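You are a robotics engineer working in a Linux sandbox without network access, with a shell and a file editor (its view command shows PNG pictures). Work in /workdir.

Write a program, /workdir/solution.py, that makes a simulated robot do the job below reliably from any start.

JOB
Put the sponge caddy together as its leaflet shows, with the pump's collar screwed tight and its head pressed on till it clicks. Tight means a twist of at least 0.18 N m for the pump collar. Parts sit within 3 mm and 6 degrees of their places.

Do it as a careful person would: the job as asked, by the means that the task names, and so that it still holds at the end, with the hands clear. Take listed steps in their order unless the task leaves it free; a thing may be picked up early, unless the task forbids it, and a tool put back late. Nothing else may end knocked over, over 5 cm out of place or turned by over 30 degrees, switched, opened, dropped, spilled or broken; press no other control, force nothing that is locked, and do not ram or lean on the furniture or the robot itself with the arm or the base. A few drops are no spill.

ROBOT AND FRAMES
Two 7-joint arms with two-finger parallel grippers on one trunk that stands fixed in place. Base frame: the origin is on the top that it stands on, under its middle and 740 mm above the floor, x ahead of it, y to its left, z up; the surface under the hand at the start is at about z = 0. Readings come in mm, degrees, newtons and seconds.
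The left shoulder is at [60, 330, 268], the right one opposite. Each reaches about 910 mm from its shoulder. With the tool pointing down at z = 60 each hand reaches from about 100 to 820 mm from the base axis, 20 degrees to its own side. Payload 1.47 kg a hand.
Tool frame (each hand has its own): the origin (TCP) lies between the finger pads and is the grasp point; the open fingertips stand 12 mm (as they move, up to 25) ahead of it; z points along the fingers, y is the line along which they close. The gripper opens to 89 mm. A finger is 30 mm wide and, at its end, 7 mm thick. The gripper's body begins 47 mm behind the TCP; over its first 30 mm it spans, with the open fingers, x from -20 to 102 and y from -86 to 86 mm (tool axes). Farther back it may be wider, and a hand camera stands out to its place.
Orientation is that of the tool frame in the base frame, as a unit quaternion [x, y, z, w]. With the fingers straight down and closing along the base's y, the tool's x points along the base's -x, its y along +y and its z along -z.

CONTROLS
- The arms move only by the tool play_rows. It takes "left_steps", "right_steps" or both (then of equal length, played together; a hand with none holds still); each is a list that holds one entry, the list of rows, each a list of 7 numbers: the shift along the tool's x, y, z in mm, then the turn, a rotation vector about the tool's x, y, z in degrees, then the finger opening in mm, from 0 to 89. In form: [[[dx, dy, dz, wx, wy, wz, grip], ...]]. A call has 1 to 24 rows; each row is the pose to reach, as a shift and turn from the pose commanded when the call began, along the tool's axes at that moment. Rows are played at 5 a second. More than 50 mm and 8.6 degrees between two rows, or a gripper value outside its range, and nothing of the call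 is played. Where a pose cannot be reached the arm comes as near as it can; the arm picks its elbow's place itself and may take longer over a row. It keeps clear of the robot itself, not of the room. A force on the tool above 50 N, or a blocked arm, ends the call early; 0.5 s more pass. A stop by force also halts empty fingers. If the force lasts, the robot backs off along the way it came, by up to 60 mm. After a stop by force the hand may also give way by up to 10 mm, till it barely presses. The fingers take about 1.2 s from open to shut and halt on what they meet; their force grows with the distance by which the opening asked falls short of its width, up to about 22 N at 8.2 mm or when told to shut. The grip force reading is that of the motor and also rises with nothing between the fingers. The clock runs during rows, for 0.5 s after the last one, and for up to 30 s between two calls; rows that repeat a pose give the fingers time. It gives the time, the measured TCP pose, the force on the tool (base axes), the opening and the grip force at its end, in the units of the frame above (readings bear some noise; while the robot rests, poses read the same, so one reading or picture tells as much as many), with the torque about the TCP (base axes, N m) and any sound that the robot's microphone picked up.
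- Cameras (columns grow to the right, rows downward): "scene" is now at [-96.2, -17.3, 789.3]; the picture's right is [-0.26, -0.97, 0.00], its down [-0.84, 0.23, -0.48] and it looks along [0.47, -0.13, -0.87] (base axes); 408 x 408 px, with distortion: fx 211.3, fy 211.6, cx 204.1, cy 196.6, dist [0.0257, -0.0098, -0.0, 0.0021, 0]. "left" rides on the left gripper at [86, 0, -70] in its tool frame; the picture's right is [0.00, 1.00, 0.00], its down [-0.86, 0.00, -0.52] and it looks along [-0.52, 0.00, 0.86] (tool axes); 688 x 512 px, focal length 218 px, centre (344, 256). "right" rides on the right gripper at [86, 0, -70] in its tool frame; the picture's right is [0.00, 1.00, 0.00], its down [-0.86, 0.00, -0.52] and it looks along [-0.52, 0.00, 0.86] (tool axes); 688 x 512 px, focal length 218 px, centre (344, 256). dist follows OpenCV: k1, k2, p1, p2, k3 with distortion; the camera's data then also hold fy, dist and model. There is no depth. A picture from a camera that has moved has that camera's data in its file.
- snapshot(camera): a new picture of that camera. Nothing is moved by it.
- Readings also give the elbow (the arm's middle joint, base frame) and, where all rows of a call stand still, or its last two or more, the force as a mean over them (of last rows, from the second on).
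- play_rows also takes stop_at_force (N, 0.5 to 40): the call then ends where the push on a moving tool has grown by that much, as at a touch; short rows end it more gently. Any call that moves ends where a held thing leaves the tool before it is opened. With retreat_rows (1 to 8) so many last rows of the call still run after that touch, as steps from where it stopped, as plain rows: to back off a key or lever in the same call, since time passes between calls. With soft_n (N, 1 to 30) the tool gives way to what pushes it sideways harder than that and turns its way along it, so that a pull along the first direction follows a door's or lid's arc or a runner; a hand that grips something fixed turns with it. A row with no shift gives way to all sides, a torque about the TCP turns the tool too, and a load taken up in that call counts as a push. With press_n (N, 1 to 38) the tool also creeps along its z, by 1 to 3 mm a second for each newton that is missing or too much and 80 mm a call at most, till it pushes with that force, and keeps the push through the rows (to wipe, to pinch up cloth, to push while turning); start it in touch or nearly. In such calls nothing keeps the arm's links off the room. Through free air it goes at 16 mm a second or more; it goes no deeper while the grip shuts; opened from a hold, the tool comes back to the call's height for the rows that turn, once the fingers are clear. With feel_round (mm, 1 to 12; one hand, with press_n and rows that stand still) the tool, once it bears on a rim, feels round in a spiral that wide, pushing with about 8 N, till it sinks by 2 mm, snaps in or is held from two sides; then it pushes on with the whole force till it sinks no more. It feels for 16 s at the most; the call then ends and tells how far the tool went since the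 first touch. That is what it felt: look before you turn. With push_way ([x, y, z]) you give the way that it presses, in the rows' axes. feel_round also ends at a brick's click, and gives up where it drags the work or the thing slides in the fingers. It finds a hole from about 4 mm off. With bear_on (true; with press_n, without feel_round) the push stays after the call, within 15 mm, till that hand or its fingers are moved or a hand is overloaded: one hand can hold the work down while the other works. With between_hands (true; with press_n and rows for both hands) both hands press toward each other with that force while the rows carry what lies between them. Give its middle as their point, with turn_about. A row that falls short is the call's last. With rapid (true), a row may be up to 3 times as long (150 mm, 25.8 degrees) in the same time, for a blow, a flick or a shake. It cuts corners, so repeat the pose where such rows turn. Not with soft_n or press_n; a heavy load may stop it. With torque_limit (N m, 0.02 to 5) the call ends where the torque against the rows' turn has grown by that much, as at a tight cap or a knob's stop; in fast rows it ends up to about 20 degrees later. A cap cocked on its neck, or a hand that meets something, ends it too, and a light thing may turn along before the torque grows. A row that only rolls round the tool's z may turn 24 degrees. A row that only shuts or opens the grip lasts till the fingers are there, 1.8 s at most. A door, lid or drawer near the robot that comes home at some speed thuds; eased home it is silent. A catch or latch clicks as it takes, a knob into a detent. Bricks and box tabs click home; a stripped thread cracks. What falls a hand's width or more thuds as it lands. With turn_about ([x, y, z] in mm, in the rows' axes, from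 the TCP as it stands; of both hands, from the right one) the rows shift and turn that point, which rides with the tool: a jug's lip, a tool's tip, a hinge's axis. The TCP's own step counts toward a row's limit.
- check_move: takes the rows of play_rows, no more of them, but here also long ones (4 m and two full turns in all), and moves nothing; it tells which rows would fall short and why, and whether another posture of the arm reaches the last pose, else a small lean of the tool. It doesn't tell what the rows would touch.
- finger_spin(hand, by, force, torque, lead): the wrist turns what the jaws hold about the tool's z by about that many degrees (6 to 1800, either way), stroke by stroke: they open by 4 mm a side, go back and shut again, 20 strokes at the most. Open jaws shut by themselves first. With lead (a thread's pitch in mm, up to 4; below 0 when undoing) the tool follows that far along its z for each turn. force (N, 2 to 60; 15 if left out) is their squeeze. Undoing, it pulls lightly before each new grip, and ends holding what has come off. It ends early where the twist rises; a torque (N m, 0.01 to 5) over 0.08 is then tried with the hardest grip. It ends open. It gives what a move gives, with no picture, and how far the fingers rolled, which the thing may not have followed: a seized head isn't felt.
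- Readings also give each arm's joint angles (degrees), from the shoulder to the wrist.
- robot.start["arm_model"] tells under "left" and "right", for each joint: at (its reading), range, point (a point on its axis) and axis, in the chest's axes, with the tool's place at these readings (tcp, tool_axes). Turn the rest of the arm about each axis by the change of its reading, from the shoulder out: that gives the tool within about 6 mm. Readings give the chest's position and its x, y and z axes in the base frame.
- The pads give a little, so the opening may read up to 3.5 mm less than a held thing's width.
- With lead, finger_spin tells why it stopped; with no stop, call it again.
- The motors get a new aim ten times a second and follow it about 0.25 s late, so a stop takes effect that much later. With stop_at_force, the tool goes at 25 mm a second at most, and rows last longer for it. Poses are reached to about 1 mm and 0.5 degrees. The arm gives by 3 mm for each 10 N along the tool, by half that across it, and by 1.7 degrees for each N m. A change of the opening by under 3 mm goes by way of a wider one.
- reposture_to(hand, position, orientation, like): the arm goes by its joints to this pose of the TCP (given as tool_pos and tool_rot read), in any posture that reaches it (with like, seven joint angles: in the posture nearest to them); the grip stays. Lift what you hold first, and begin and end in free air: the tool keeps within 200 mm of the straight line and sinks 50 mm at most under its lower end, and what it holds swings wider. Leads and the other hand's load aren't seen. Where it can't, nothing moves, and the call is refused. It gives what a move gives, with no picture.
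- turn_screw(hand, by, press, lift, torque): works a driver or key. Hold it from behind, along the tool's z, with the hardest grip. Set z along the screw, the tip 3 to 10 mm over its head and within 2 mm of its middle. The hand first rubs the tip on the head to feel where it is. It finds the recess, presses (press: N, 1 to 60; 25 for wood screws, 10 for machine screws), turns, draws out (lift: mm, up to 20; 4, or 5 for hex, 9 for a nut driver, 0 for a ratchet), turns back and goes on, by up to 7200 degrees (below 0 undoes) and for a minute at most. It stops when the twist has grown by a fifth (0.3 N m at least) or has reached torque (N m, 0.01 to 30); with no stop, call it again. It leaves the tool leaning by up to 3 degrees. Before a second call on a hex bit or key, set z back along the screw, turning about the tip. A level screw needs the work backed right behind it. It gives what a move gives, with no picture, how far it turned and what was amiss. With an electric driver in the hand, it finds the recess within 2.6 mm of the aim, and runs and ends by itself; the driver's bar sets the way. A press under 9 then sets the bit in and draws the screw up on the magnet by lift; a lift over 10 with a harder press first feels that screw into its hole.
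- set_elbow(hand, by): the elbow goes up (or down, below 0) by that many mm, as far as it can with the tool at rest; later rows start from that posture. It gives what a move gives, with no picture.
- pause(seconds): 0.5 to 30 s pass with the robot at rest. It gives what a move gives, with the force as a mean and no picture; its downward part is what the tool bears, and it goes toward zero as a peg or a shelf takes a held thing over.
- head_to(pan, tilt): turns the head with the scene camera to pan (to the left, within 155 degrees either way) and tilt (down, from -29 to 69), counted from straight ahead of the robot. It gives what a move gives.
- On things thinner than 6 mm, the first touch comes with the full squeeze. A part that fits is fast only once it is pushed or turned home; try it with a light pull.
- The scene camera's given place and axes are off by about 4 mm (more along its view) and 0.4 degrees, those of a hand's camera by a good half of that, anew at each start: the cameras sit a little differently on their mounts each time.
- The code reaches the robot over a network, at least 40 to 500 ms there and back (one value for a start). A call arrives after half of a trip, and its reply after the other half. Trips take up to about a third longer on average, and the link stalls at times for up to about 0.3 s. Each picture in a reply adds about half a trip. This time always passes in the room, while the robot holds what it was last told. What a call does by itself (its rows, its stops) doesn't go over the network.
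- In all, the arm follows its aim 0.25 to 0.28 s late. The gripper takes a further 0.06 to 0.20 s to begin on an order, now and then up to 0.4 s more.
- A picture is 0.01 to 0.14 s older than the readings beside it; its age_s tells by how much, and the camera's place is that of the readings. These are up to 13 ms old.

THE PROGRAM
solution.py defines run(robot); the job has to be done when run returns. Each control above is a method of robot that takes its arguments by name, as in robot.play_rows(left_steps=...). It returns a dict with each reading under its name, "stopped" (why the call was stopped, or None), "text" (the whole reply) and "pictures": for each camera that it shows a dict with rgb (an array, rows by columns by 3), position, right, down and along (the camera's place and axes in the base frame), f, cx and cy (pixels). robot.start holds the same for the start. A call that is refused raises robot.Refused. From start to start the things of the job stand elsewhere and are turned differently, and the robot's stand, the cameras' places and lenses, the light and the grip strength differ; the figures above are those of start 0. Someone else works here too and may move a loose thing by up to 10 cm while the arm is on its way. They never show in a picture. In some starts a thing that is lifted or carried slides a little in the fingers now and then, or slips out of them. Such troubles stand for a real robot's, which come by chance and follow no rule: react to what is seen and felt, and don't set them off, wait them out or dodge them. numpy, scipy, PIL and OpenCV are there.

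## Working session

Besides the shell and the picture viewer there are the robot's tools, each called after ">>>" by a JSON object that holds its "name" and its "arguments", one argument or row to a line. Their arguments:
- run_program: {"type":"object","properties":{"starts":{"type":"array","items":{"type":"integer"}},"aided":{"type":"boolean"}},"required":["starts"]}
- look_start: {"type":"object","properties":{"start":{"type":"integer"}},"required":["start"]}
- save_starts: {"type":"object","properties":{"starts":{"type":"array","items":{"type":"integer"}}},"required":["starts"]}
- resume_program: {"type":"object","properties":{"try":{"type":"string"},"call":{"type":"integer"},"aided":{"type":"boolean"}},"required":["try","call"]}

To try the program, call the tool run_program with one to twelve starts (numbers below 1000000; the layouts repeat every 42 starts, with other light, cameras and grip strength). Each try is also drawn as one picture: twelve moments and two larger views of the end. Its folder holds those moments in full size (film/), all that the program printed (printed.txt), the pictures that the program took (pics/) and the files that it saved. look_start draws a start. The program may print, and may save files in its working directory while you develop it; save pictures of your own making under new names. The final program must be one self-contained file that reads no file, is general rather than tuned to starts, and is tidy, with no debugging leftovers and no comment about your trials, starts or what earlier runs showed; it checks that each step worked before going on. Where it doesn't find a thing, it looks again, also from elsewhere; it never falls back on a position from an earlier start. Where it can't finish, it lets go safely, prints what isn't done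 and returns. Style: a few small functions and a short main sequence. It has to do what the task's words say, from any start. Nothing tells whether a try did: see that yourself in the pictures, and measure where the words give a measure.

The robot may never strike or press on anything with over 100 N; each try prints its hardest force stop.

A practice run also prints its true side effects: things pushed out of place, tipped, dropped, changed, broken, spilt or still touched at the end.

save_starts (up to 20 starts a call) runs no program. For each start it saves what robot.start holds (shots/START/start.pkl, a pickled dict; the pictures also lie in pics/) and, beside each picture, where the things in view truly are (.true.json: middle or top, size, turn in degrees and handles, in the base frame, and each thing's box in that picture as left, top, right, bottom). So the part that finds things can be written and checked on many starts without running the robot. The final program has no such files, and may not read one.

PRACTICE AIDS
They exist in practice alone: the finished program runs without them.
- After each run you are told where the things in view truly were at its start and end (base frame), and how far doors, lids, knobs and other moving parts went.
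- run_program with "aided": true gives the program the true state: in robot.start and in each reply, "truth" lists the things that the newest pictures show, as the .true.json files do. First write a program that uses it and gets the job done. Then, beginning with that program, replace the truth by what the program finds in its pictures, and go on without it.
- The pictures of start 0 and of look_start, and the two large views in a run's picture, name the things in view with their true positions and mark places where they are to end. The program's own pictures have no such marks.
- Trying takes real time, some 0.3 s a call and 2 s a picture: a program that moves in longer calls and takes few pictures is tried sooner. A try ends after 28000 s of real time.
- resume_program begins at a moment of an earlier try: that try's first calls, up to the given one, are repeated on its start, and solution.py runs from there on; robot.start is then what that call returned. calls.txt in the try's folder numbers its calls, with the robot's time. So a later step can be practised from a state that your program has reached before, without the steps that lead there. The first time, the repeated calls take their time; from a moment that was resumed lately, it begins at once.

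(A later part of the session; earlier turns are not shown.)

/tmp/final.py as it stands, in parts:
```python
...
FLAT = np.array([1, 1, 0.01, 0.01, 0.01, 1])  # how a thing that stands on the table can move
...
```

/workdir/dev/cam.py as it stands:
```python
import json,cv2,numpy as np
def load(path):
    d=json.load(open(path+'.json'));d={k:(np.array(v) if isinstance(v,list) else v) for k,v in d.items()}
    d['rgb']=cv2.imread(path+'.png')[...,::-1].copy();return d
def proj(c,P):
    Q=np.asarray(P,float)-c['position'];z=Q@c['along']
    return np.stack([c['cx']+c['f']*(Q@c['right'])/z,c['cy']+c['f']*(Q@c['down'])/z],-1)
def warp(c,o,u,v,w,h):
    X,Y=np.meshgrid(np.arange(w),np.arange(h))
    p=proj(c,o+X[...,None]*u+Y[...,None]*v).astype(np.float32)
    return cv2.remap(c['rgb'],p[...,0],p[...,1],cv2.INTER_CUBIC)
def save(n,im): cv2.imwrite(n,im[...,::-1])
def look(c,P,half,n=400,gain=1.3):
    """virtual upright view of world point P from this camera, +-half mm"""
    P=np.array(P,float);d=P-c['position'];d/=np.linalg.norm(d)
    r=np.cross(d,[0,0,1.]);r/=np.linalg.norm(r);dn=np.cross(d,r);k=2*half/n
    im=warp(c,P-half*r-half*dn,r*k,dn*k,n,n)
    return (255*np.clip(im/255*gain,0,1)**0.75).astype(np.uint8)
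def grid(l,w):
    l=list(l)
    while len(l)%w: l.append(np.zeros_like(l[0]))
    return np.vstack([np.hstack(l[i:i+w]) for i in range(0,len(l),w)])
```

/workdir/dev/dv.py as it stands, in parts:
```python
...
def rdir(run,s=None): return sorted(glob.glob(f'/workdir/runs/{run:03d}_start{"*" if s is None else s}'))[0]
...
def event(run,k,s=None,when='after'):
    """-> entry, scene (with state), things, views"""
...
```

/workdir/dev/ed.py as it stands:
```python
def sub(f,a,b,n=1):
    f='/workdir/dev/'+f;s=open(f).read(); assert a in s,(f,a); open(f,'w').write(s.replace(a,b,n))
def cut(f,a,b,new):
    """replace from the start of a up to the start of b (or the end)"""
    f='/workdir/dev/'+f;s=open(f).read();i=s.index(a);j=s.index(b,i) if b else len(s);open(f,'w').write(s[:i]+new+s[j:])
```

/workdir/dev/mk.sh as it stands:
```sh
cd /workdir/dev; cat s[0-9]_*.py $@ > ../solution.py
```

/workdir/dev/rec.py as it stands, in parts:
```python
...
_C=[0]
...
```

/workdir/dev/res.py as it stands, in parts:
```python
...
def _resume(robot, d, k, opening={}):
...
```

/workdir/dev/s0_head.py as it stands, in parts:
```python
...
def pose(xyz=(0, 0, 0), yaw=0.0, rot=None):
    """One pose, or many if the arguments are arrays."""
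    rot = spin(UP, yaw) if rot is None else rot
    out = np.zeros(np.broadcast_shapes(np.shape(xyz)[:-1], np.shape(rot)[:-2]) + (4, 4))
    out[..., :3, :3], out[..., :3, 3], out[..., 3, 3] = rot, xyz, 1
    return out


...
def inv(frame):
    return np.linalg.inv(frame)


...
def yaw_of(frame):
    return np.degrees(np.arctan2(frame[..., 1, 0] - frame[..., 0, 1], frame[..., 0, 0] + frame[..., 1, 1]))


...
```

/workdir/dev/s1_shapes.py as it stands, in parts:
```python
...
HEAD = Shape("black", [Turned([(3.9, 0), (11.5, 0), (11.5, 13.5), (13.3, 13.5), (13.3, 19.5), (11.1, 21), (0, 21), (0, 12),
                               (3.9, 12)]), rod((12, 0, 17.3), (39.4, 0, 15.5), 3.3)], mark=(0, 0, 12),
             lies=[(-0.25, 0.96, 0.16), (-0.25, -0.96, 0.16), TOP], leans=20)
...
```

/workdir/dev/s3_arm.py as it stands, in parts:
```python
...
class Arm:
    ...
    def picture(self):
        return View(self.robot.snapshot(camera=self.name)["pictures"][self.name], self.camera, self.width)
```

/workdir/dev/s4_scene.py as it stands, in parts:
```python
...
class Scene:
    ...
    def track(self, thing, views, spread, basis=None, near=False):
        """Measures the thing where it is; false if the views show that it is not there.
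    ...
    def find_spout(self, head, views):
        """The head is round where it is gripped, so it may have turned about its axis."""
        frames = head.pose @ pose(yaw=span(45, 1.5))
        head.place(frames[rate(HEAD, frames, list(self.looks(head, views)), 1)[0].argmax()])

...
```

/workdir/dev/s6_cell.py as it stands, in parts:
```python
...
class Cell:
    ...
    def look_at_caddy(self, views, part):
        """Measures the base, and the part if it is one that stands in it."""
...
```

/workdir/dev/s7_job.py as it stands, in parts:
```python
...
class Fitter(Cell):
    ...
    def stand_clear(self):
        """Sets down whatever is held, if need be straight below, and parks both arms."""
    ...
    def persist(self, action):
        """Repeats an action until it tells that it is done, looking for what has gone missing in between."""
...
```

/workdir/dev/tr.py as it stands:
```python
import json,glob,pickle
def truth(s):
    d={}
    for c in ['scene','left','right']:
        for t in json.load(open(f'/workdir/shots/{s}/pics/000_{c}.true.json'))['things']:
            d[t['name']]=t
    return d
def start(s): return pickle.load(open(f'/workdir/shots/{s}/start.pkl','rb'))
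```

```bash
cd /workdir/dev; cat s6_cell.py; cat dv.py
```

```text
# ---------------------------------------------------------------- moving and looking

STATIONS = [(-20, 250, 90), (-20, 130, -90), (-20, -60, 90), (-20, -170, -90)]  # x, y and yaw over the mat
MAT_EDGE = lattice(200 + span(15, 1.5), span(110, 2), [0])  # just behind the mat, where the leaflet can stand


def make_things():
    """All things on the table, those that are easiest to tell first."""
    return {thing.name: thing for thing in [
        Thing("flask", FLASK, [Pinch((0, 0, 72), Y, 52, (12,)), spare((0, 0, 25), Y, 52, 9), spare((0, 0, 105), Y, 27, 6)]),
        Thing("pot", POT, [Pinch((0, 0, 38), Y, 52, (9, 4)), spare((0, 0, 24), Y, 52, 12, 4, cost=1),
                           spare((0, 24.4, 40), Y, 9, 5, cost=3)]),
        Thing("rail block", RAIL_BLOCK),
        Thing("rail", RAIL, [Pinch((0, 0, 135), Y, 14, (12, 6, 3), about=X, lean=30),
                             *[Pinch((x, 0, 135), Y, 14, (6, 3), 2, False, X) for x in (-28, 28)]]),
        Thing("pump stand", PUMP_STAND),
        Thing("pump", PUMP, [Pinch((0, 0, 104), Y, 16, (9, 5, 1)), Pinch((0, 0, 109), Y, 16, (9, 6), 0.7),
                             spare((0, 0, 70), Y, 16, 4), spare((0, 0, 127), Y, 8, 4), spare((0, 0, 40), Y, 5, 3)]),
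        Thing("base", BASE, [*[Pinch((0, y, 42), Y, 14.5, (15, 9)) for y in (-43.25, 43.25)],
                             *[Pinch((x, 0, 42), X, 5.8, (6,), 1) for x in (-46.1, 46.1)]]),
        Thing("divider", DIVIDER, [Pinch((0, 0, 40), X, 4, (12, 5)), *[Pinch((0, 0, z), Y, 80, (), 2, lean=-40) for z in (42, 47)],
                                   spare((0, 0, 10), X, 4, 5), *[spare((0, y, 25), Z, 50) for y in (-30, 0, 30)]]),
        Thing("divider block", DIVIDER_BLOCK),
        Thing("tray", TRAY),
        Thing("leaflet", LEAFLET),
        Thing("brush", BRUSH, [Pinch((0, 0, 67), Y, 31, (18, 12, 4)), spare((0, 0, 31), Y, 41, 6)]),
        Thing("pan", PAN, [Pinch((0, -49.5, 10), X, 14, (8, 3, 0.8)), spare((0, -56, 10), X, 14, 3, 0.8),
                           *[spare((x, 54.6, 8), Y, 4, 3, 0) for x in (-17, 17)],
                           *[spare((x, y, 8), X, 3, 3, 0) for x in (-36.6, 36.6) for y in (-10, 34)],
                           *[spare((0, y, 7), X, 76, 4, cost=3) for y in (0, 40)]]),
        Thing("grid", GRID, [Pinch((0, 0, 22), X, 12, (15, 7)), Pinch((0, 0, 22), Y, 24, (15, 7), 1),
                             *[spare((x, 0, 2), Y, 70, 10, 0) for x in (-30, 0, 30)],
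                             *[spare((x, y, 2), Z, 4, 5) for x, y in ((-30, 0), (30, 0), (0, -25), (0, 25))]]),
        Thing("collar", COLLAR, [Pinch((0, 0, 10), Y, 34, (8, 2, -4)), spare((0, 0, 9.5), Z, 19, 8)]),
        Thing("head", HEAD, [Pinch((0, 0, 17), Y, 26.4, (15, 8, 2)), spare((32, 0, 16), Y, 7, 2, cost=3),
                             *[spare((14.3, 4.9 * y, 16.5), (0.968, -0.252 * y, 0), 53, 2) for y in (-1, 1)],
                             spare((0, 0, 10.5), Z, 21, 8)])]}


HOLDERS = {"rail": ("rail block", 4), "pump": ("pump stand", 10), "divider": ("divider block", 5)}  # and how high


class Cell:
    """The robot at its table."""

    def __init__(self, robot):
        self.arms = self.left, self.right = [Arm(robot, name) for name in ("left", "right")]
        self.things, self.setbacks = make_things(), 0
        self.scene, self.parking, self.errand = None, {}, None

    def other(self, arm):
        return self.right if arm is self.left else self.left

    def get_bearings(self):
        """Finds the work mat, which tells where the walls are."""
        views = [arm.picture() for arm in self.arms]
        for _ in range(3):
            if (mat := find_mat(views)) is not None:
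                self.scene = Scene(self.arms, list(self.things.values()), mat)
                self.parking = {arm: self.parking_posture(arm) for arm in self.arms}
                return
            for arm in self.arms:
                arm.glide(arm.tool @ pose((0, 0, -25), rot=spin(Y, -12)))
                views.append(arm.picture())
        raise Failed("the work mat was not found")

    def parking_posture(self, arm):
        """A posture high up and as far to the arm's own side as the walls allow."""
        yaws = -arm.chain.sense * np.arange(50, -31, -10)
        tools = pose(arm.chain.shoulder + spin(UP, yaws) @ (290, 0, 270), rot=downward(yaws))
        ways = Planner(Terrain(self.scene), {arm: np.full((1, 3), 9e3)}).free_ways(arm, tools[:, None], 89)
        if not ways:
            raise Failed(f"there is no room to park the {arm.name} arm")
        return min(ways, key=lambda way: way.choice + 5 * way.cost).postures[0]

    def terrain(self, without=()):
        """The table's heights; after setbacks, the hand and the arm may go closer to things."""
        return Terrain(self.scene, without, (10, 6, 4, 2)[min(self.setbacks, 3)])

    def planner(self, without=(), movable=()):
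        idle = {self.other(arm): arm.chain.balls(self.parking[arm]) for arm in self.arms}
        return Planner(self.terrain(without), idle, bits(movable), 0.3 * self.setbacks)

    def park(self, arm):
        if not arm.parked:
            self.travel(arm, self.parking[arm], alone=False)
            arm.parked = True

    def travel(self, arm, goal, alone=True):
        """Takes the arm up, across and down to a posture, after parking the other one."""
        other = self.other(arm)
        if alone:
            self.park(other)
        self.errand = arm, goal
        if not arm.load and arm.opening < arm.width - 3:
            arm.grip(arm.width + PLAY)
        cargo = apply(inv(arm.tool) @ arm.load.pose, arm.load.shape.hull) if arm.load else NOWHERE
        route = Planner(self.terrain(), {arm: other.chain.balls(other.posture)}).route(arm, goal, cargo)
        rise = (arm.chain.forward(route[0])[2] - arm.chain.forward(arm.posture)[2])[2, 3]
        if rise > 1:
            arm.move(shifted(arm.tool, rise * UP), step=15 if arm.load else 30, hold=0)
        for posture in route[1:]:
            arm.swing(posture)
        arm.move(arm.chain.forward(goal)[2])

    def note_setback(self, trouble):
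        """Unless a thing has gone missing, the posture that an arm last set out for is avoided from now on."""
        print(f"{trouble}; trying again")
        if self.errand and not isinstance(trouble, Missing):
            self.errand[0].dead_ends.append(self.errand[1])
        self.errand = None

    def views_from(self, place, yaws, arms=None):
        """Two pictures side by side, with the hand above a place and its camera toward one of the yaws."""
        shifts = np.array(sorted(lattice(span(90, 30), span(90, 30), [0, 60]), key=norm))[:, None]
        lines = pose(place + shifts, rot=downward(yaws)).reshape(-1, 1, 4, 4) @ pose([(0, -40, 0), (0, 40, 0)])
        planner = self.planner()
        ways = [way for arm in arms or self.arms if not arm.load for way in planner.free_ways(arm, lines, 89)]
        for way in sorted(ways, key=lambda way: way.cost + norm(shifts[way.choice // len(yaws), 0]) / 60
                          + 0.7 * way.arm.parked)[:20:4]:
            try:
                self.travel(way.arm, way.postures[0])
                way.arm.grip(89)
                first = way.arm.picture()
                way.arm.move(way.tools[1])
                return [first, way.arm.picture()]
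            except Failed as trouble:
                self.note_setback(trouble)
        return []

    def views_of(self, point, height):
        return self.views_from(np.append(point[:2], height), np.arange(0, 360, 30))

    def views_round(self, point):
        return [view for yaw in (0, 120, 240) for view in self.views_from(np.append(point[:2], 220), yaw + span(40, 20))]

    def survey(self, turn=0):
        """Pictures of the whole work area."""
        mat = self.scene.mat
        return [view for x, y, yaw in STATIONS
                for view in self.views_from(apply(mat, (x, y, 305))[0], np.array([yaw_of(mat) + yaw + turn]))]

    def take_stock(self):
        """Finds every thing. The cameras' errors are measured on the first few, and in the end on all of them."""
        views = []
        for turn in (0, 180, 90):
            views += self.survey(turn)
            for thing in self.things.values():
                if thing.pose is None:
                    self.discover(thing, views)
                if thing.shape is BASE:
                    self.scene.calibrate(views)
            absent = [thing.name for thing in self.things.values() if thing.pinches and thing.pose is None]
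            if not absent:
                break
        else:
            raise Failed(f"not found: {', '.join(absent)}")
        for arm in (self.right, self.left):
            reach = (self.things["base"].middle - arm.chain.shoulder) * (1, 1, 0)
            place = arm.chain.shoulder * (1, 1, 0) + unit(reach) * np.clip(norm(reach), 300, 520) + 190 * UP
            for yaw in np.degrees(np.arctan2(reach[1], reach[0])) + np.array([-120, 0, 120]):
                views += self.views_from(place, yaw + span(20, 20), [arm])
        self.scene.calibrate(views)

    def discover(self, thing, views):
        """Looks for a thing in its holder or standing on the table."""
        for part, (holder, height) in HOLDERS.items():
            part, holder = self.things[part], self.things[holder]
            if thing is part and holder.pose is not None:
                part.pose = shifted(holder.pose, height * UP)
            elif thing is holder and part.pose is not None:
                holder.pose = shifted(part.pose, -height * UP)
            elif thing is part:
                return self.scene.search(part, views, pose(height * UP))
        if thing.shape is LEAFLET:
            frames = self.scene.mat @ pose(MAT_EDGE, -90) @ LEAFLET.rests[1]
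            thing.pose = frames[rate(LEAFLET, frames, list(self.scene.looks(thing, views)), 2)[0].argmax()]
        elif thing.pose is None:
            self.scene.search(thing, views, np.eye(4))

    def find(self, thing):
        """Looks for a thing that is not where it was, however it lies: round about there, then everywhere."""
        views, rests, hints, unsure = [], thing.shape.rests, [], []
        if thing.seat and thing.seat.parent:
            hints = shifted(thing.seat.nearest(thing), np.linspace(0, thing.seat.shifts()[-1], 5))
        if thing.name in HOLDERS:
            holder, height = self.things[HOLDERS[thing.name][0]], HOLDERS[thing.name][1]
            rests, unsure = [pose(height * UP), *rests[1:]], [holder]
        for turn in (None, 0, None, 180):
            views = views[-8:] + (self.views_round(thing.middle) if turn is None else self.survey(turn))
            if self.scene.recover(thing, views, rests, hints, unsure) > (0.48 if len(views) < 8 else SEEN):
                thing.lost = False
                if unsure and thing.upright and thing.pose[2, 3] < height + 2:
                    holder.pose = shifted(thing.pose, -height * UP)
                return
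        raise Failed(f"the {thing.name} was not found")

    def look_at_caddy(self, views, part):
        """Measures the base, and the part if it is one that stands in it."""
        base = self.things["base"]
        if not self.scene.track(base, views, (1, 1, 1, 1, 1, 0.5) * FLAT):
            raise Missing(base, "is no longer where it was")
        if part.shape is HEAD:
            self.scene.find_spout(part, views)
        if part is not base:
            self.scene.track(part, views, 0.7 * FLAT, near=True)

    def measure(self, thing, views):
        """Tracks a thing that no hand holds; tells whether it is there."""
        if thing.fitted:
            self.look_at_caddy(views, thing)
            return True
        lowest = apply(thing.pose, thing.shape.hull)[:, 2].min()
        spread = 1.5 * FLAT if lowest < 1.5 else RAISED
        return self.scene.track(thing, views, spread, pose(thing.middle * (1, 1, 0) + lowest * UP))
"""dev: load modules into one namespace + helpers"""
import json,glob,pickle,sys,time,os
for f in sorted(glob.glob('/workdir/dev/s[0-9]_*.py')): exec(compile(open(f).read(),f,'exec'))
np.set_printoptions(precision=2,suppress=True,linewidth=170)
from cam import load,save,grid as mosaic
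import tr
_c={}
def cams(s):
    st=tr.start(s)
    return {h:Camera(st['pictures'][h],pose(st[h+'_tool_pos'],rot=Rotation.from_quat(st[h+'_tool_rot']).as_matrix())) for h in('left','right')}
def getview(run,name,cm,opening=89):
    v=View(load(glob.glob(f'/workdir/runs/{run:03d}_*')[0]+'/pics/'+name),cm[name.split('_')[1]],opening);v.name=name;return v
NAMES={'base':'caddy base','pan':'drip pan','grid':'drain grid','divider':'sponge divider','flask':'soap flask','pump':'pump unit','collar':'pump collar','head':'pump head','pot':'brush pot','brush':'knob brush','rail':'rail bow','rail block':'long drilled block','divider block':'slotted block','pump stand':'turned pump stand'}
def shape_of(n): return globals()[n.upper().replace(' ','_')]
def true_poses(s):
    t=tr.truth(s%42);out={}
    for n,m in NAMES.items():
        if m in t:
            x=t[m];f=pose(x['centre'],x['yaw'])@pose(-shape_of(n).middle);f[2,3]=x['foot_top_z'][0];out[n]=f
    return out
class T_:
    def __init__(s,shape,pose): s.shape,s.pose=shape,pose
def edges_of(sh,f,v,others=()):
    P,W=sh.edges(apply(inv(f),v.eye)[0]);P,W=apply(f,P),W@f[:3,:3].T;ok=v.shows(P,v.cover([T_(*o) for o in others]));return P[ok],W[ok]
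def overlay(v,items,centre,half,n=480,others=(),gain=1.2):
    c=v.project(np.array(centre,float))[0];r=half*v.focal/((np.array(centre)-v.eye)@v.frame[:3,2]);k=n/(2*r)
    M=np.array([[k,0,n/2-k*c[0]],[0,k,n/2-k*c[1]]])
    im=cv2.warpAffine(v.rgb,M,(n,n),flags=cv2.INTER_CUBIC);im=(255*np.clip(im/255*gain,0,1)**0.7).astype(np.uint8)
    for sh,f in items:
        P,N=edges_of(sh,f,v,others)
        for p in (v.project(P)-c)*k+n/2: cv2.circle(im,(int(p[0]*8),int(p[1]*8)),8,(255,0,255),-1,cv2.LINE_AA,3)
    return im[::-1,::-1].copy()
def room(s):
    t=tr.truth(s%42);s%=42
    if s==37: return pose((262,-5,0),45)
    tray={0:(205,250),3:(205,250),5:(205,100),27:(305,250),35:(255,250)}.get(s) or t['scrap tray']['centre'][:2]
    return pose((tray[0]+85,tray[1]-395,0))
def run_dir(run,s): return glob.glob(f'/workdir/runs/{run:03d}_start{s}')[0]
def run_start(run,s):
    d=run_dir(run,s);st=tr.start(s if os.path.exists(f'/workdir/shots/{s}') else s%42)
    return st
def survey_views(run,s,count=8):
    d=run_dir(run,s);cm=cams(s)
    fs=[f[:-4] for f in sorted(glob.glob(d+'/pics/*.png')) if '000_' not in f and 'scene' not in f][:count]
    return cm,[View(load(f),cm[f.split('_')[-1]],89) for f in fs]
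class A_:
    def __init__(s,st,name,cam): s.name,s.camera,s.chain,s.load=name,cam,Chain(st,name),None
def offline_scene(run,s):
    cm,views=survey_views(run,s);st=tr.start(s)
    things=make_things();sc=Scene([A_(st,h,cm[h]) for h in cm],list(things.values()),room(s))
    return sc,things,views
def err(th,T):
    f=th.shape.twin(th.pose,T);return np.append((f-T)[:3,3],yaw_of(inv(T)@f)).round(1)

def rdir(run,s=None): return sorted(glob.glob(f'/workdir/runs/{run:03d}_start{"*" if s is None else s}'))[0]
def loadview(d,n,errors):
    r=pickle.load(open(f'{d}/v{n:03d}.pkl','rb'));c=Camera.__new__(Camera);c.mount,c.table_shade,c.error=r['mount'],r['shade'],errors[r['hand']].copy()
    F=r['stated'];v=View(dict(position=F[:3,3],right=F[:3,0],down=F[:3,1],along=F[:3,2],f=r['focal'],cx=r['centre'][0]+.5,cy=r['centre'][1]+.5,rgb=cv2.imdecode(r['rgb'],1)),c,r['opening']);v.hand=r['hand'];v.number=n
    return v
def event(run,k,s=None,when='after'):
    """-> entry, scene (with state), things, views"""
    d=rdir(run,s);e=pickle.load(open(f'{d}/e{k:03d}.pkl','rb'));st=e[when];s=int(d.split('start')[-1])
    views=[loadview(d,n,st['errors']) for n in e['views']];cm=cams(s%42)
    for v in views: cm[v.hand]=v.camera
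    for v in views: v.camera=cm[v.hand]
    for h in cm: cm[h].error=st['errors'][h].copy()
    things=make_things();sc=Scene([A_(tr.start(s%42),h,cm[h]) for h in cm],list(things.values()),st['mat'])
    for n,(p,f) in st['poses'].items():
        if n in things: things[n].pose,things[n].fitted=p,f
    return e,sc,things,views
def show(run,ks,s=None,n=520,half=None,when='after',cols=3,gain=1.2):
    ims=[]
    for k in ks:
        e,sc,th,vs=event(run,k,s,when);t=th[e['thing']]
        im=overlay(vs[-1],[(t.shape,t.pose)],t.middle,half or norm(t.shape.size)*0.62,n,[(o.shape,o.pose) for o in sc.known([t])],gain)
        cv2.putText(im,f"{k} {t.name}",(5,20),0,0.6,(255,255,0),2);ims.append(im)
    while len(ims)%cols: ims.append(ims[0]*0)
    cv2.imwrite('/workdir/dev/a.png',np.vstack([np.hstack(ims[i:i+cols]) for i in range(0,len(ims),cols)])[...,::-1])
```

```bash
cd /workdir/dev; cat > t70.py <<'EOF'
from dv import *
import io,contextlib
# last head events on the stem
for run,s in ((39,118),(39,119),(39,120),(40,121),(40,122),(40,123),(40,124),(32,104),(32,106)):
  d=rdir(run,s);ks=[]
  for f in sorted(glob.glob(d+'/e*.pkl')):
    e=pickle.load(open(f,'rb'))
    if e.get('thing')=='head' and e['before']['poses']['head'][1]: ks.append(int(f[-7:-4]))
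  for k in ks[:1]:
    out=[]
    for mode in range(4):
      e,sc,th,vs=event(run,k,s,'before');t=th['head'];p=t.pose.copy()
      with contextlib.redirect_stdout(io.StringIO()):
        if mode==0: sc.find_spout(t,vs);sc.track(t,vs,0.7*FLAT,near=True)
        if mode==1: sc.find_spout(t,vs);sc.track(t,vs,np.array([1,1,.5,.3,.3,6]),t.pose,near=True)
        if mode==2: sc.track(t,vs,np.array([1,1,.5,.3,.3,6]),t.pose,near=True);sc.find_spout(t,vs);sc.track(t,vs,np.array([1,1,.5,.3,.3,6]),t.pose,near=True)
        if mode==3: sc.track(t,vs,np.array([1,1,.5,.3,.3,6]),t.pose,near=True)
      out.append((yaw_of(inv(th['base'].pose)@t.pose).round(1),(t.pose-p)[:3,3].round(1).tolist(),round(sc.last[0],2)))
    print(s,k,out)
EOF
python3 t70.py; echo FLAT; grep -n "^FLAT\|^RAISED" s*.py; ls /workdir/runs/040_start123 | head -20
```

```text
FLAT
s2_vision.py:5:FLAT = np.array([1, 1, 0.01, 0.01, 0.01, 1])  # how a thing that stands on the table can move
s2_vision.py:6:RAISED = np.array([1, 1, 0.4, 0.6, 0.6, 1])  # and one that stands in or on another
calls.txt
e000.pkl
e001.pkl
e002.pkl
e003.pkl
e004.pkl
e005.pkl
e006.pkl
e007.pkl
e008.pkl
e009.pkl
e010.pkl
e011.pkl
e012.pkl
e013.pkl
e014.pkl
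e015.pkl
e016.pkl
e017.pkl
e018.pkl
```

```bash
cd /workdir/dev; cat rec.py; python3 - <<'EOF'
import pickle,glob
for k in (99,100,101,102):
    e=pickle.load(open(f'/workdir/runs/040_start123/e{k:03d}.pkl','rb'));print(k,e.keys(),e['thing'],e['before']['poses']['head'][1],e['views'])
EOF
```

```text
# ---- dev recorder
import pickle as _pk
_N=[0];_LOG=[]
_picture=Arm.picture
def _pic(self):
    v=_picture(self);_CALLS[0]+=1;_N[0]+=1;v.number=_N[0]
    _pk.dump(dict(stated=v.stated,opening=v.opening,hand=self.name,focal=v.focal,centre=v.centre,mount=self.camera.mount,shade=self.camera.table_shade,rgb=cv2.imencode('.png',v.rgb)[1]),open(f'v{_N[0]:03d}.pkl','wb'))
    return v
Arm.picture=_pic
def _state(sc): return dict(poses={t.name:(t.pose,t.fitted) for t in sc.things},errors={a.name:a.camera.error.copy() for a in sc.arms},mat=sc.mat,postures={a.name:(a.posture,a.width) for a in sc.arms},loads={a.name:a.load and a.load.name for a in sc.arms})
def _wrap(name):
    inner=getattr(Scene,name)
    def outer(self,thing,views,*a,**k):
        e=dict(kind=name,thing=thing.name,views=[v.number for v in views],args=a[:2]+([],) if name=='recover' else a,before=_state(self))
        print(f'[{len(_LOG)}]',end='')
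        e['result']=inner(self,thing,views,*a,**k);e['after']=_state(self);_LOG.append(e)
        _pk.dump(e,open(f'e{len(_LOG)-1:03d}.pkl','wb'))
        return e['result']
    setattr(Scene,name,outer)
_wrap('track');_wrap('search');_wrap('recover')
_route=Planner.route
def _rt(self,arm,goal,cargo):
    try: return _route(self,arm,goal,cargo)
    except Failed:
        _pk.dump(dict(maps={k:v.astype(np.int32) for k,v in self.terrain.maps.items()},axes=self.terrain.axes,margin=self.terrain.margin,idle=self.idle[arm],hand=arm.name,posture=arm.posture,width=arm.width,goal=goal,cargo=cargo),open('route.pkl','wb'))
        print('route',arm.posture.round(),goal.round());raise
Planner.route=_rt
_run=run
def run(robot):
    import builtins,sys
    lines=[];p=builtins.print
    _run(robot)
    p('\n'*3+'.'*1500)

_persist=Fitter.persist
_C=[0]
def _ps(self,action):
    _C[0]+=1;e=_state(self.scene);e['openings']={a.name:a.opening for a in self.arms}
    _pk.dump(dict(after=e),open(f'step{_C[0]}.pkl','wb'));_pk.dump(self.left.robot.start,open('start.pkl','wb')) if _C[0]==1 else 0
    print('checkpoint',_C[0],'call',_CALLS[0])
    return _persist(self,action)
Fitter.persist=_ps
_CALLS=[0];_call=Arm.call
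def _cl(self,control,**k):
    _CALLS[0]+=1
    try: return _call(self,control,**k)
    except Refused: _CALLS[0]-=1;raise
Arm.call=_cl

_call2=Arm.call
def _cl2(self,control,**k):
    try: return _call2(self,control,**k)
    finally:
        o={a:b for a,b in k.items() if a in('stop_at_force','press_n','feel_round','torque_limit')}
        rows=k.get(self.name+'_steps',[[[]]])[0]
        with open('trace.txt','a') as f:
            print(_CALLS[0],self.name[0],control[:4],o or '',len(rows),np.round(rows[-1],1).tolist(),'->',self.tool[:3,3].round(1).tolist(),'F',self.force.tolist(),'T',self.torque.tolist(),'w',self.width,'q',self.posture.round().astype(int).tolist(),{a:str(b)[:170] for a,b in self.said.items() if b and 'joints allow' not in a and 'stopped ' not in a} or '',file=f)
Arm.call=_cl2
99 dict_keys(['kind', 'thing', 'views', 'args', 'before', 'result', 'after']) head False [68]
100 dict_keys(['kind', 'thing', 'views', 'args', 'before', 'result', 'after']) base False [69]
101 dict_keys(['kind', 'thing', 'views', 'args', 'before', 'result', 'after']) head False [69]
102 dict_keys(['kind', 'thing', 'views', 'args', 'before', 'result', 'after']) pot True [70]
```

```bash
cd /workdir/dev; cat > t70.py <<'EOF'
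from dv import *
import io,contextlib
for run,s in ((39,118),(39,119),(39,120),(40,121),(40,122),(40,123),(40,124),(32,104),(32,106),(31,103),(31,105)):
  d=rdir(run,s);ks=[];last=None
  for f in sorted(glob.glob(d+'/e*.pkl')):
    e=pickle.load(open(f,'rb'))
    if e['before']['poses']['head'][1]: break
    if e.get('thing')=='head': last=int(f[-7:-4])
  for k in [last]:
    out=[]
    for mode in range(4):
      e,sc,th,vs=event(run,k,s,'before');t=th['head'];p=t.pose.copy();S=np.array([1,1,.5,.3,.3,6])
      with contextlib.redirect_stdout(io.StringIO()):
        if mode==0: sc.find_spout(t,vs);sc.track(t,vs,0.7*FLAT,near=True)
        if mode==1: sc.find_spout(t,vs);sc.track(t,vs,S,t.pose,near=True)
        if mode==2: sc.track(t,vs,S,t.pose,near=True);sc.find_spout(t,vs);sc.track(t,vs,S,t.pose,near=True)
        if mode==3: sc.track(t,vs,S,t.pose,near=True)
      out.append((float(yaw_of(inv(th['base'].pose)@t.pose).round(1)),(t.pose-p)[:3,3].round(1).tolist(),float(round(sc.last[0],2))))
    print(s,k,*out)
EOF
python3 t70.py; ls /workdir/runs/040_start123 | grep -v "pkl$"; grep -n -i "head\|base" /workdir/runs/040_start123/printed.txt | tail -5
```

```text
118 96 (1.1, [0.1, 0.6, -0.0], 0.59) (0.6, [0.1, 0.5, -0.2], 0.62) (-0.4, [0.1, 0.6, -0.2], 0.64) (-0.4, [0.1, 0.6, -0.2], 0.64)
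119 91 (-0.8, [0.4, -0.0, -0.0], 0.59) (0.2, [0.6, -0.3, 0.0], 0.63) (0.5, [0.7, -0.4, -0.0], 0.63) (0.3, [0.6, -0.3, 0.0], 0.63)
120 99 (0.0, [0.5, -0.1, -0.0], 0.6) (0.1, [0.5, -0.0, -0.2], 0.61) (0.1, [0.4, -0.0, -0.4], 0.61) (0.1, [0.5, -0.0, -0.2], 0.61)
121 89 (0.3, [-0.1, -0.8, -0.0], 0.64) (0.6, [-0.1, -0.8, -0.1], 0.65) (0.5, [-0.1, -1.0, -0.1], 0.66) (0.6, [-0.1, -0.8, -0.1], 0.65)
122 146 (-0.3, [0.3, -0.1, -0.0], 0.62) (-0.6, [0.4, -0.1, -0.2], 0.63) (-0.6, [0.4, -0.2, -0.3], 0.63) (-0.6, [0.4, -0.1, -0.2], 0.63)
123 101 (4.9, [-0.6, 0.6, -0.0], 0.52) (5.9, [-0.7, 0.6, -0.2], 0.54) (6.0, [-0.8, 0.6, -0.2], 0.55) (4.5, [-0.7, 0.6, -0.1], 0.53)
124 101 (3.9, [-0.8, 0.2, -0.0], 0.53) (2.8, [-0.9, 0.1, -0.2], 0.58) (0.9, [-1.0, 0.1, -0.2], 0.57) (0.3, [-0.9, 0.1, -0.2], 0.55)
104 99 (4.4, [0.7, 0.1, -0.0], 0.46) (4.3, [0.7, 0.1, -0.2], 0.46) (2.6, [0.7, 0.1, -0.3], 0.49) (1.5, [0.6, 0.0, -0.2], 0.44)
106 95 (2.5, [0.5, -0.0, -0.0], 0.59) (1.8, [0.7, -0.0, -0.1], 0.62) (0.8, [0.7, -0.0, -0.2], 0.62) (0.0, [0.5, -0.1, -0.0], 0.6)
103 92 (-0.0, [0.0, 0.2, -0.0], 0.57) (-0.0, [0.0, 0.2, -0.1], 0.57) (0.4, [0.1, 0.3, -0.2], 0.56) (-0.0, [0.0, 0.2, -0.1], 0.57)
105 92 (-0.2, [0.2, 0.7, -0.0], 0.54) (-0.4, [0.3, 0.7, -0.2], 0.56) (-0.5, [0.3, 0.8, -0.3], 0.56) (-0.4, [0.3, 0.7, -0.2], 0.56)
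calls.txt
film
film.png
pics
printed.txt
solution.py
trace.txt
198:[115]  track base worth 0.47 [0.56 0.43] score 0.69 [ 0.3 -0.1  0. ] [-0. -0. -0.] 
202:[118]  track base worth 0.69 [0.61] score 0.75 [-0.2 -0.3  0. ] [-0.  -0.   0.1] 
210:[122]  track base worth 0.56 [0.53 0.41 0.43] score 0.73 [-0.3  0.2 -0. ] [-0.  -0.  -0.1] 
212:[124]  track base worth 0.50 [0.6] score 0.68 [-0.3  0.1  0. ] [-0. -0.  0.] 
215:[126]  track base worth 0.62 [0.63] score 0.65 [-0.4  0.1  0. ] [-0. -0.  0.] 
```

```bash
cd /workdir/dev; python3 - <<'EOF'
from ed import *
sub('s6_cell.py','''        if part.shape is HEAD:
            self.scene.find_spout(part, views)
        if part is not base:
            self.scene.track(part, views, 0.7 * FLAT, near=True)
''','''        if part is not base:
            self.scene.track(part, views, 0.7 * FLAT, near=True)
        if part.shape is HEAD:
            self.scene.find_spout(part, views)
            self.scene.track(part, views, (1, 1, 1, 1, 1, 6) * FLAT, near=True)
''')
EOF
sed -i 's/if mode==3: sc.track(t,vs,S,t.pose,near=True)/if mode==3: sc.track(t,vs,0.7*FLAT,near=True);sc.find_spout(t,vs);sc.track(t,vs,(1,1,1,1,1,6)*FLAT,near=True)/' t70.py; python3 t70.py | awk '{print $1,$2,$13,$14,$15,$16,$17,$18,$19,$20,$21,$22}'; cat off.py; cat res.py rs.sh
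```

```text
118 96 (-0.4, [0.1, 0.6, -0.2], 0.64) (-0.5, [0.1, 0.7, -0.0], 0.64)
119 91 (0.5, [0.7, -0.4, -0.0], 0.63) (0.5, [0.7, -0.4, -0.0], 0.63)
120 99 (0.1, [0.4, -0.0, -0.4], 0.61) (0.0, [0.6, -0.1, -0.0], 0.6)
121 89 (0.5, [-0.1, -1.0, -0.1], 0.66) (0.5, [-0.0, -1.1, -0.0], 0.66)
122 146 (-0.6, [0.4, -0.2, -0.3], 0.63) (-0.6, [0.4, -0.1, -0.0], 0.63)
123 101 (6.0, [-0.8, 0.6, -0.2], 0.55) (7.2, [-0.8, 0.7, -0.0], 0.55)
124 101 (0.9, [-1.0, 0.1, -0.2], 0.57) (0.6, [-1.2, 0.2, -0.0], 0.58)
104 99 (2.6, [0.7, 0.1, -0.3], 0.49) (-0.8, [0.9, 0.2, -0.0], 0.49)
106 95 (0.8, [0.7, -0.0, -0.2], 0.62) (0.8, [0.8, 0.1, -0.0], 0.62)
103 92 (0.4, [0.1, 0.3, -0.2], 0.56) (0.4, [0.1, 0.2, -0.0], 0.55)
105 92 (-0.5, [0.3, 0.8, -0.3], 0.56) (-1.6, [0.2, 1.0, -0.0], 0.56)
"""whole job on the kinematic stand-in with perfect sight"""
import os
os.environ['OMP_NUM_THREADS']=os.environ['OPENBLAS_NUM_THREADS']='1'
import dv
from fake import *
import io,contextlib,traceback
class F2(Fake):
    want=30
    def play_rows(s,**kw):
        r=super().play_rows(**kw)
        for h in s.w:
            if s.w[h]==0: s.w[h]=s.held.setdefault(h,s.want)
            elif h+'_steps' in kw: s.held.pop(h,None)
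        r=s.reply()
        if 'torque_limit' in kw: 
            for h in s.w: r[h+'_wrist_torque']=np.array([0,0,0.4])
        r['heard']='snap'
        return r
    def pause(s,**k): return s.reply()
Scene.track=lambda *a,**k: True
Arm.picture=lambda s: None
import dv as _dv
_S=[0]
find_mat_=lambda v: room(_S[0])
Cell.get_bearings.__globals__['find_mat']=find_mat_
Assembler.screw=staticmethod(lambda arm: True)
_take=Fitter.take
def take(self,thing,way,grip): self.left.robot.want=grip.width;return _take(self,thing,way,grip)
Fitter.take=take
def layout(s):
    TP=true_poses(s);M=room(s)
    TP.setdefault('pan',M@pose((-170,-230,0),30))
    for p,(h,z) in HOLDERS.items(): TP.setdefault(h,shifted(TP[p],-z*UP))
    c=[(t['centre'],t['yaw']) for cam in('scene','left','right') for t in json.load(open(f'/workdir/shots/{s}/pics/000_{cam}.true.json'))['things'] if t['name']=='leaflet' and apply(inv(M),t['centre'])[0,1]<300]
    c=pose((*c[0][0][:2],0),c[0][1]) if c else M@pose((292,0,0),-90)
    TP['leaflet']=c@pose((0,-92,0))@LEAFLET.rests[1];TP['tray']=M@pose((-85,395,0))
    return TP
def stock(self):
    for n,f in layout(self.left.robot.s).items(): self.things[n].pose=f
Cell.take_stock=stock
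def one(s,verbose=False):
    _S[0]=s;f=F2(s);f.s=s;f.held={};buf=io.StringIO();t=time.time();res='ok'
    try:
        with contextlib.redirect_stdout(buf): run(f)
    except Failed as e: res='FAILED '+str(e)
    except Exception: res='CRASH '+' | '.join(l.strip() for l in traceback.format_exc().split('\n') if l.startswith('  File') or 'Error' in l)[-260:]
    L=buf.getvalue().split('\n');open(f'/tmp/off_{s}.txt','w').write(buf.getvalue())
    if verbose: print('\n'.join(l for l in L if l.strip() and not l.startswith(('    settle','gripped','insert'))))
    step='';ev=['SITES%d'%sum(l.startswith('site') for l in L)]+['MOVED']*any(l.startswith('plan base') for l in L)
    for l in L:
        if l.startswith('====='): step=l.split()[-1]
        elif l.startswith('plan') and ' table ' in l and 'base' not in l: ev.append(f'{step}>{l.split()[1]}')
        elif 'LIMIT' in l: ev.append(step+':LIMIT')
        elif 'trying again' in l: ev.append(step+':'+l[:-14][-28:])
        elif 'not done' in l.lower(): res=l
    costs=[float(l.split('cost ')[1].split()[0]) for l in L if l.startswith('plan')]
    print(s,res,step if res!='ok' else '',f'{time.time()-t:.0f}s',f.n,'maxcost',max(costs,default=0),' '.join(ev[:12]),flush=True)
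if __name__=='__main__':
    v='-v' in sys.argv
    for s in [int(a) for a in sys.argv[1:] if a!='-v']: one(s,v)


# ---- dev resume harness
def _resume(robot, d, k, opening={}):
    import os
    d='/workdir/runs/'+d;s=int(d.split('start')[-1])
    st=_pk.load(open(d+'/start.pkl' if os.path.exists(d+'/start.pkl') else f'/workdir/shots/{s}/start.pkl','rb'))
    class R:
        start=st;Refused=robot.Refused
        def __getattr__(self,n): return getattr(robot,n)
    cell=Assembler(R())
    e=_pk.load(open(f'{d}/e{k:03d}.pkl' if isinstance(k,int) else f'{d}/{k}.pkl','rb'))['after']
    cell.scene=Scene(cell.arms,list(cell.things.values()),e['mat']);cell.parking={arm:cell.parking_posture(arm) for arm in cell.arms}
    r=robot.pause(seconds=0.5)
    for arm in cell.arms:
        arm.note(r);arm.camera.error=e['errors'][arm.name].copy();arm.opening=opening.get(arm.name,e.get('openings',{}).get(arm.name,89.0))
        arm.parked=np.abs(arm.posture-cell.parking[arm]).max()<4
    for n,(p,f) in e['poses'].items():
        t=cell.things[n];t.pose,t.fitted=p,f
        if f and n in LEAFLET_STEPS:
            t.seat=cell.seat(n);t.seat.parent.contents+=(t,)
    return cell


def _carry_on(robot, d, k, last=99, opening={}):
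    """resume at checkpoint k (1 = prepare) and go on up to checkpoint last"""
    cell=_resume(robot,d,f'step{k}',opening);_C[0]=k-1
    try:
        for name,action in ([('prepare',cell.prepare)]+list(cell.steps()))[k-1:last]:
            print('=====',name);cell.persist(action)
    except Exception:
        import traceback;traceback.print_exc()
    cell.stand_clear();print('\n'*3+'.'*1500)
# rs.sh RUN_startS k [last]
cd /workdir/dev; echo "
def run(robot): _carry_on(robot,'$1',$2,${3:-99})" > p9.py; bash mk.sh rec.py res.py p9.py; grep "checkpoint $2 " ../runs/$1/printed.txt
```

```bash
cd /workdir/dev; sed -i 's/^Scene.track=lambda \*a,\*\*k: True/Scene.track=lambda *a,**k: True\nScene.find_spout=lambda *a,**k: None/' off.py; (python3 off.py 7 & python3 off.py 18; wait); grep -n "checkpoint\|=====" ../runs/040_start123/printed.txt
```

```text
7 ok  25s 347 maxcost 2.2 SITES4 MOVED
18 ok  27s 351 maxcost 2.6 SITES2 head>head
19:checkpoint 1 call 57
22:===== fit the pan
23:checkpoint 2 call 57
52:===== fit the grid
53:checkpoint 3 call 120
64:===== fit the divider
65:checkpoint 4 call 141
91:===== fit the flask
92:checkpoint 5 call 172
103:===== fit the pump
104:checkpoint 6 call 190
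121:===== fit the collar
122:checkpoint 7 call 210
139:===== tighten the collar
140:checkpoint 8 call 230
160:===== fit the head
161:checkpoint 9 call 297
174:===== fit the pot
175:checkpoint 10 call 321
190:===== fit the brush
191:checkpoint 11 call 342
205:===== fit the rail
206:checkpoint 12 call 360
```

```bash
cd /workdir/dev; cat > p9.py <<'EOF'

def run(robot):
    cell=_resume(robot,'040_start123','step10');_C[0]=9
    head=cell.things['head']
    try:
        cell.look_at_caddy([cell.left.picture() if not cell.left.parked else cell.right.picture()],head)
        cell.persist(cell.aim_spout)
    except Exception:
        import traceback;traceback.print_exc()
    cell.stand_clear();print('\n'*3+'.'*1500)
EOF
bash mk.sh rec.py res.py p9.py
```

```text
(no output)
```

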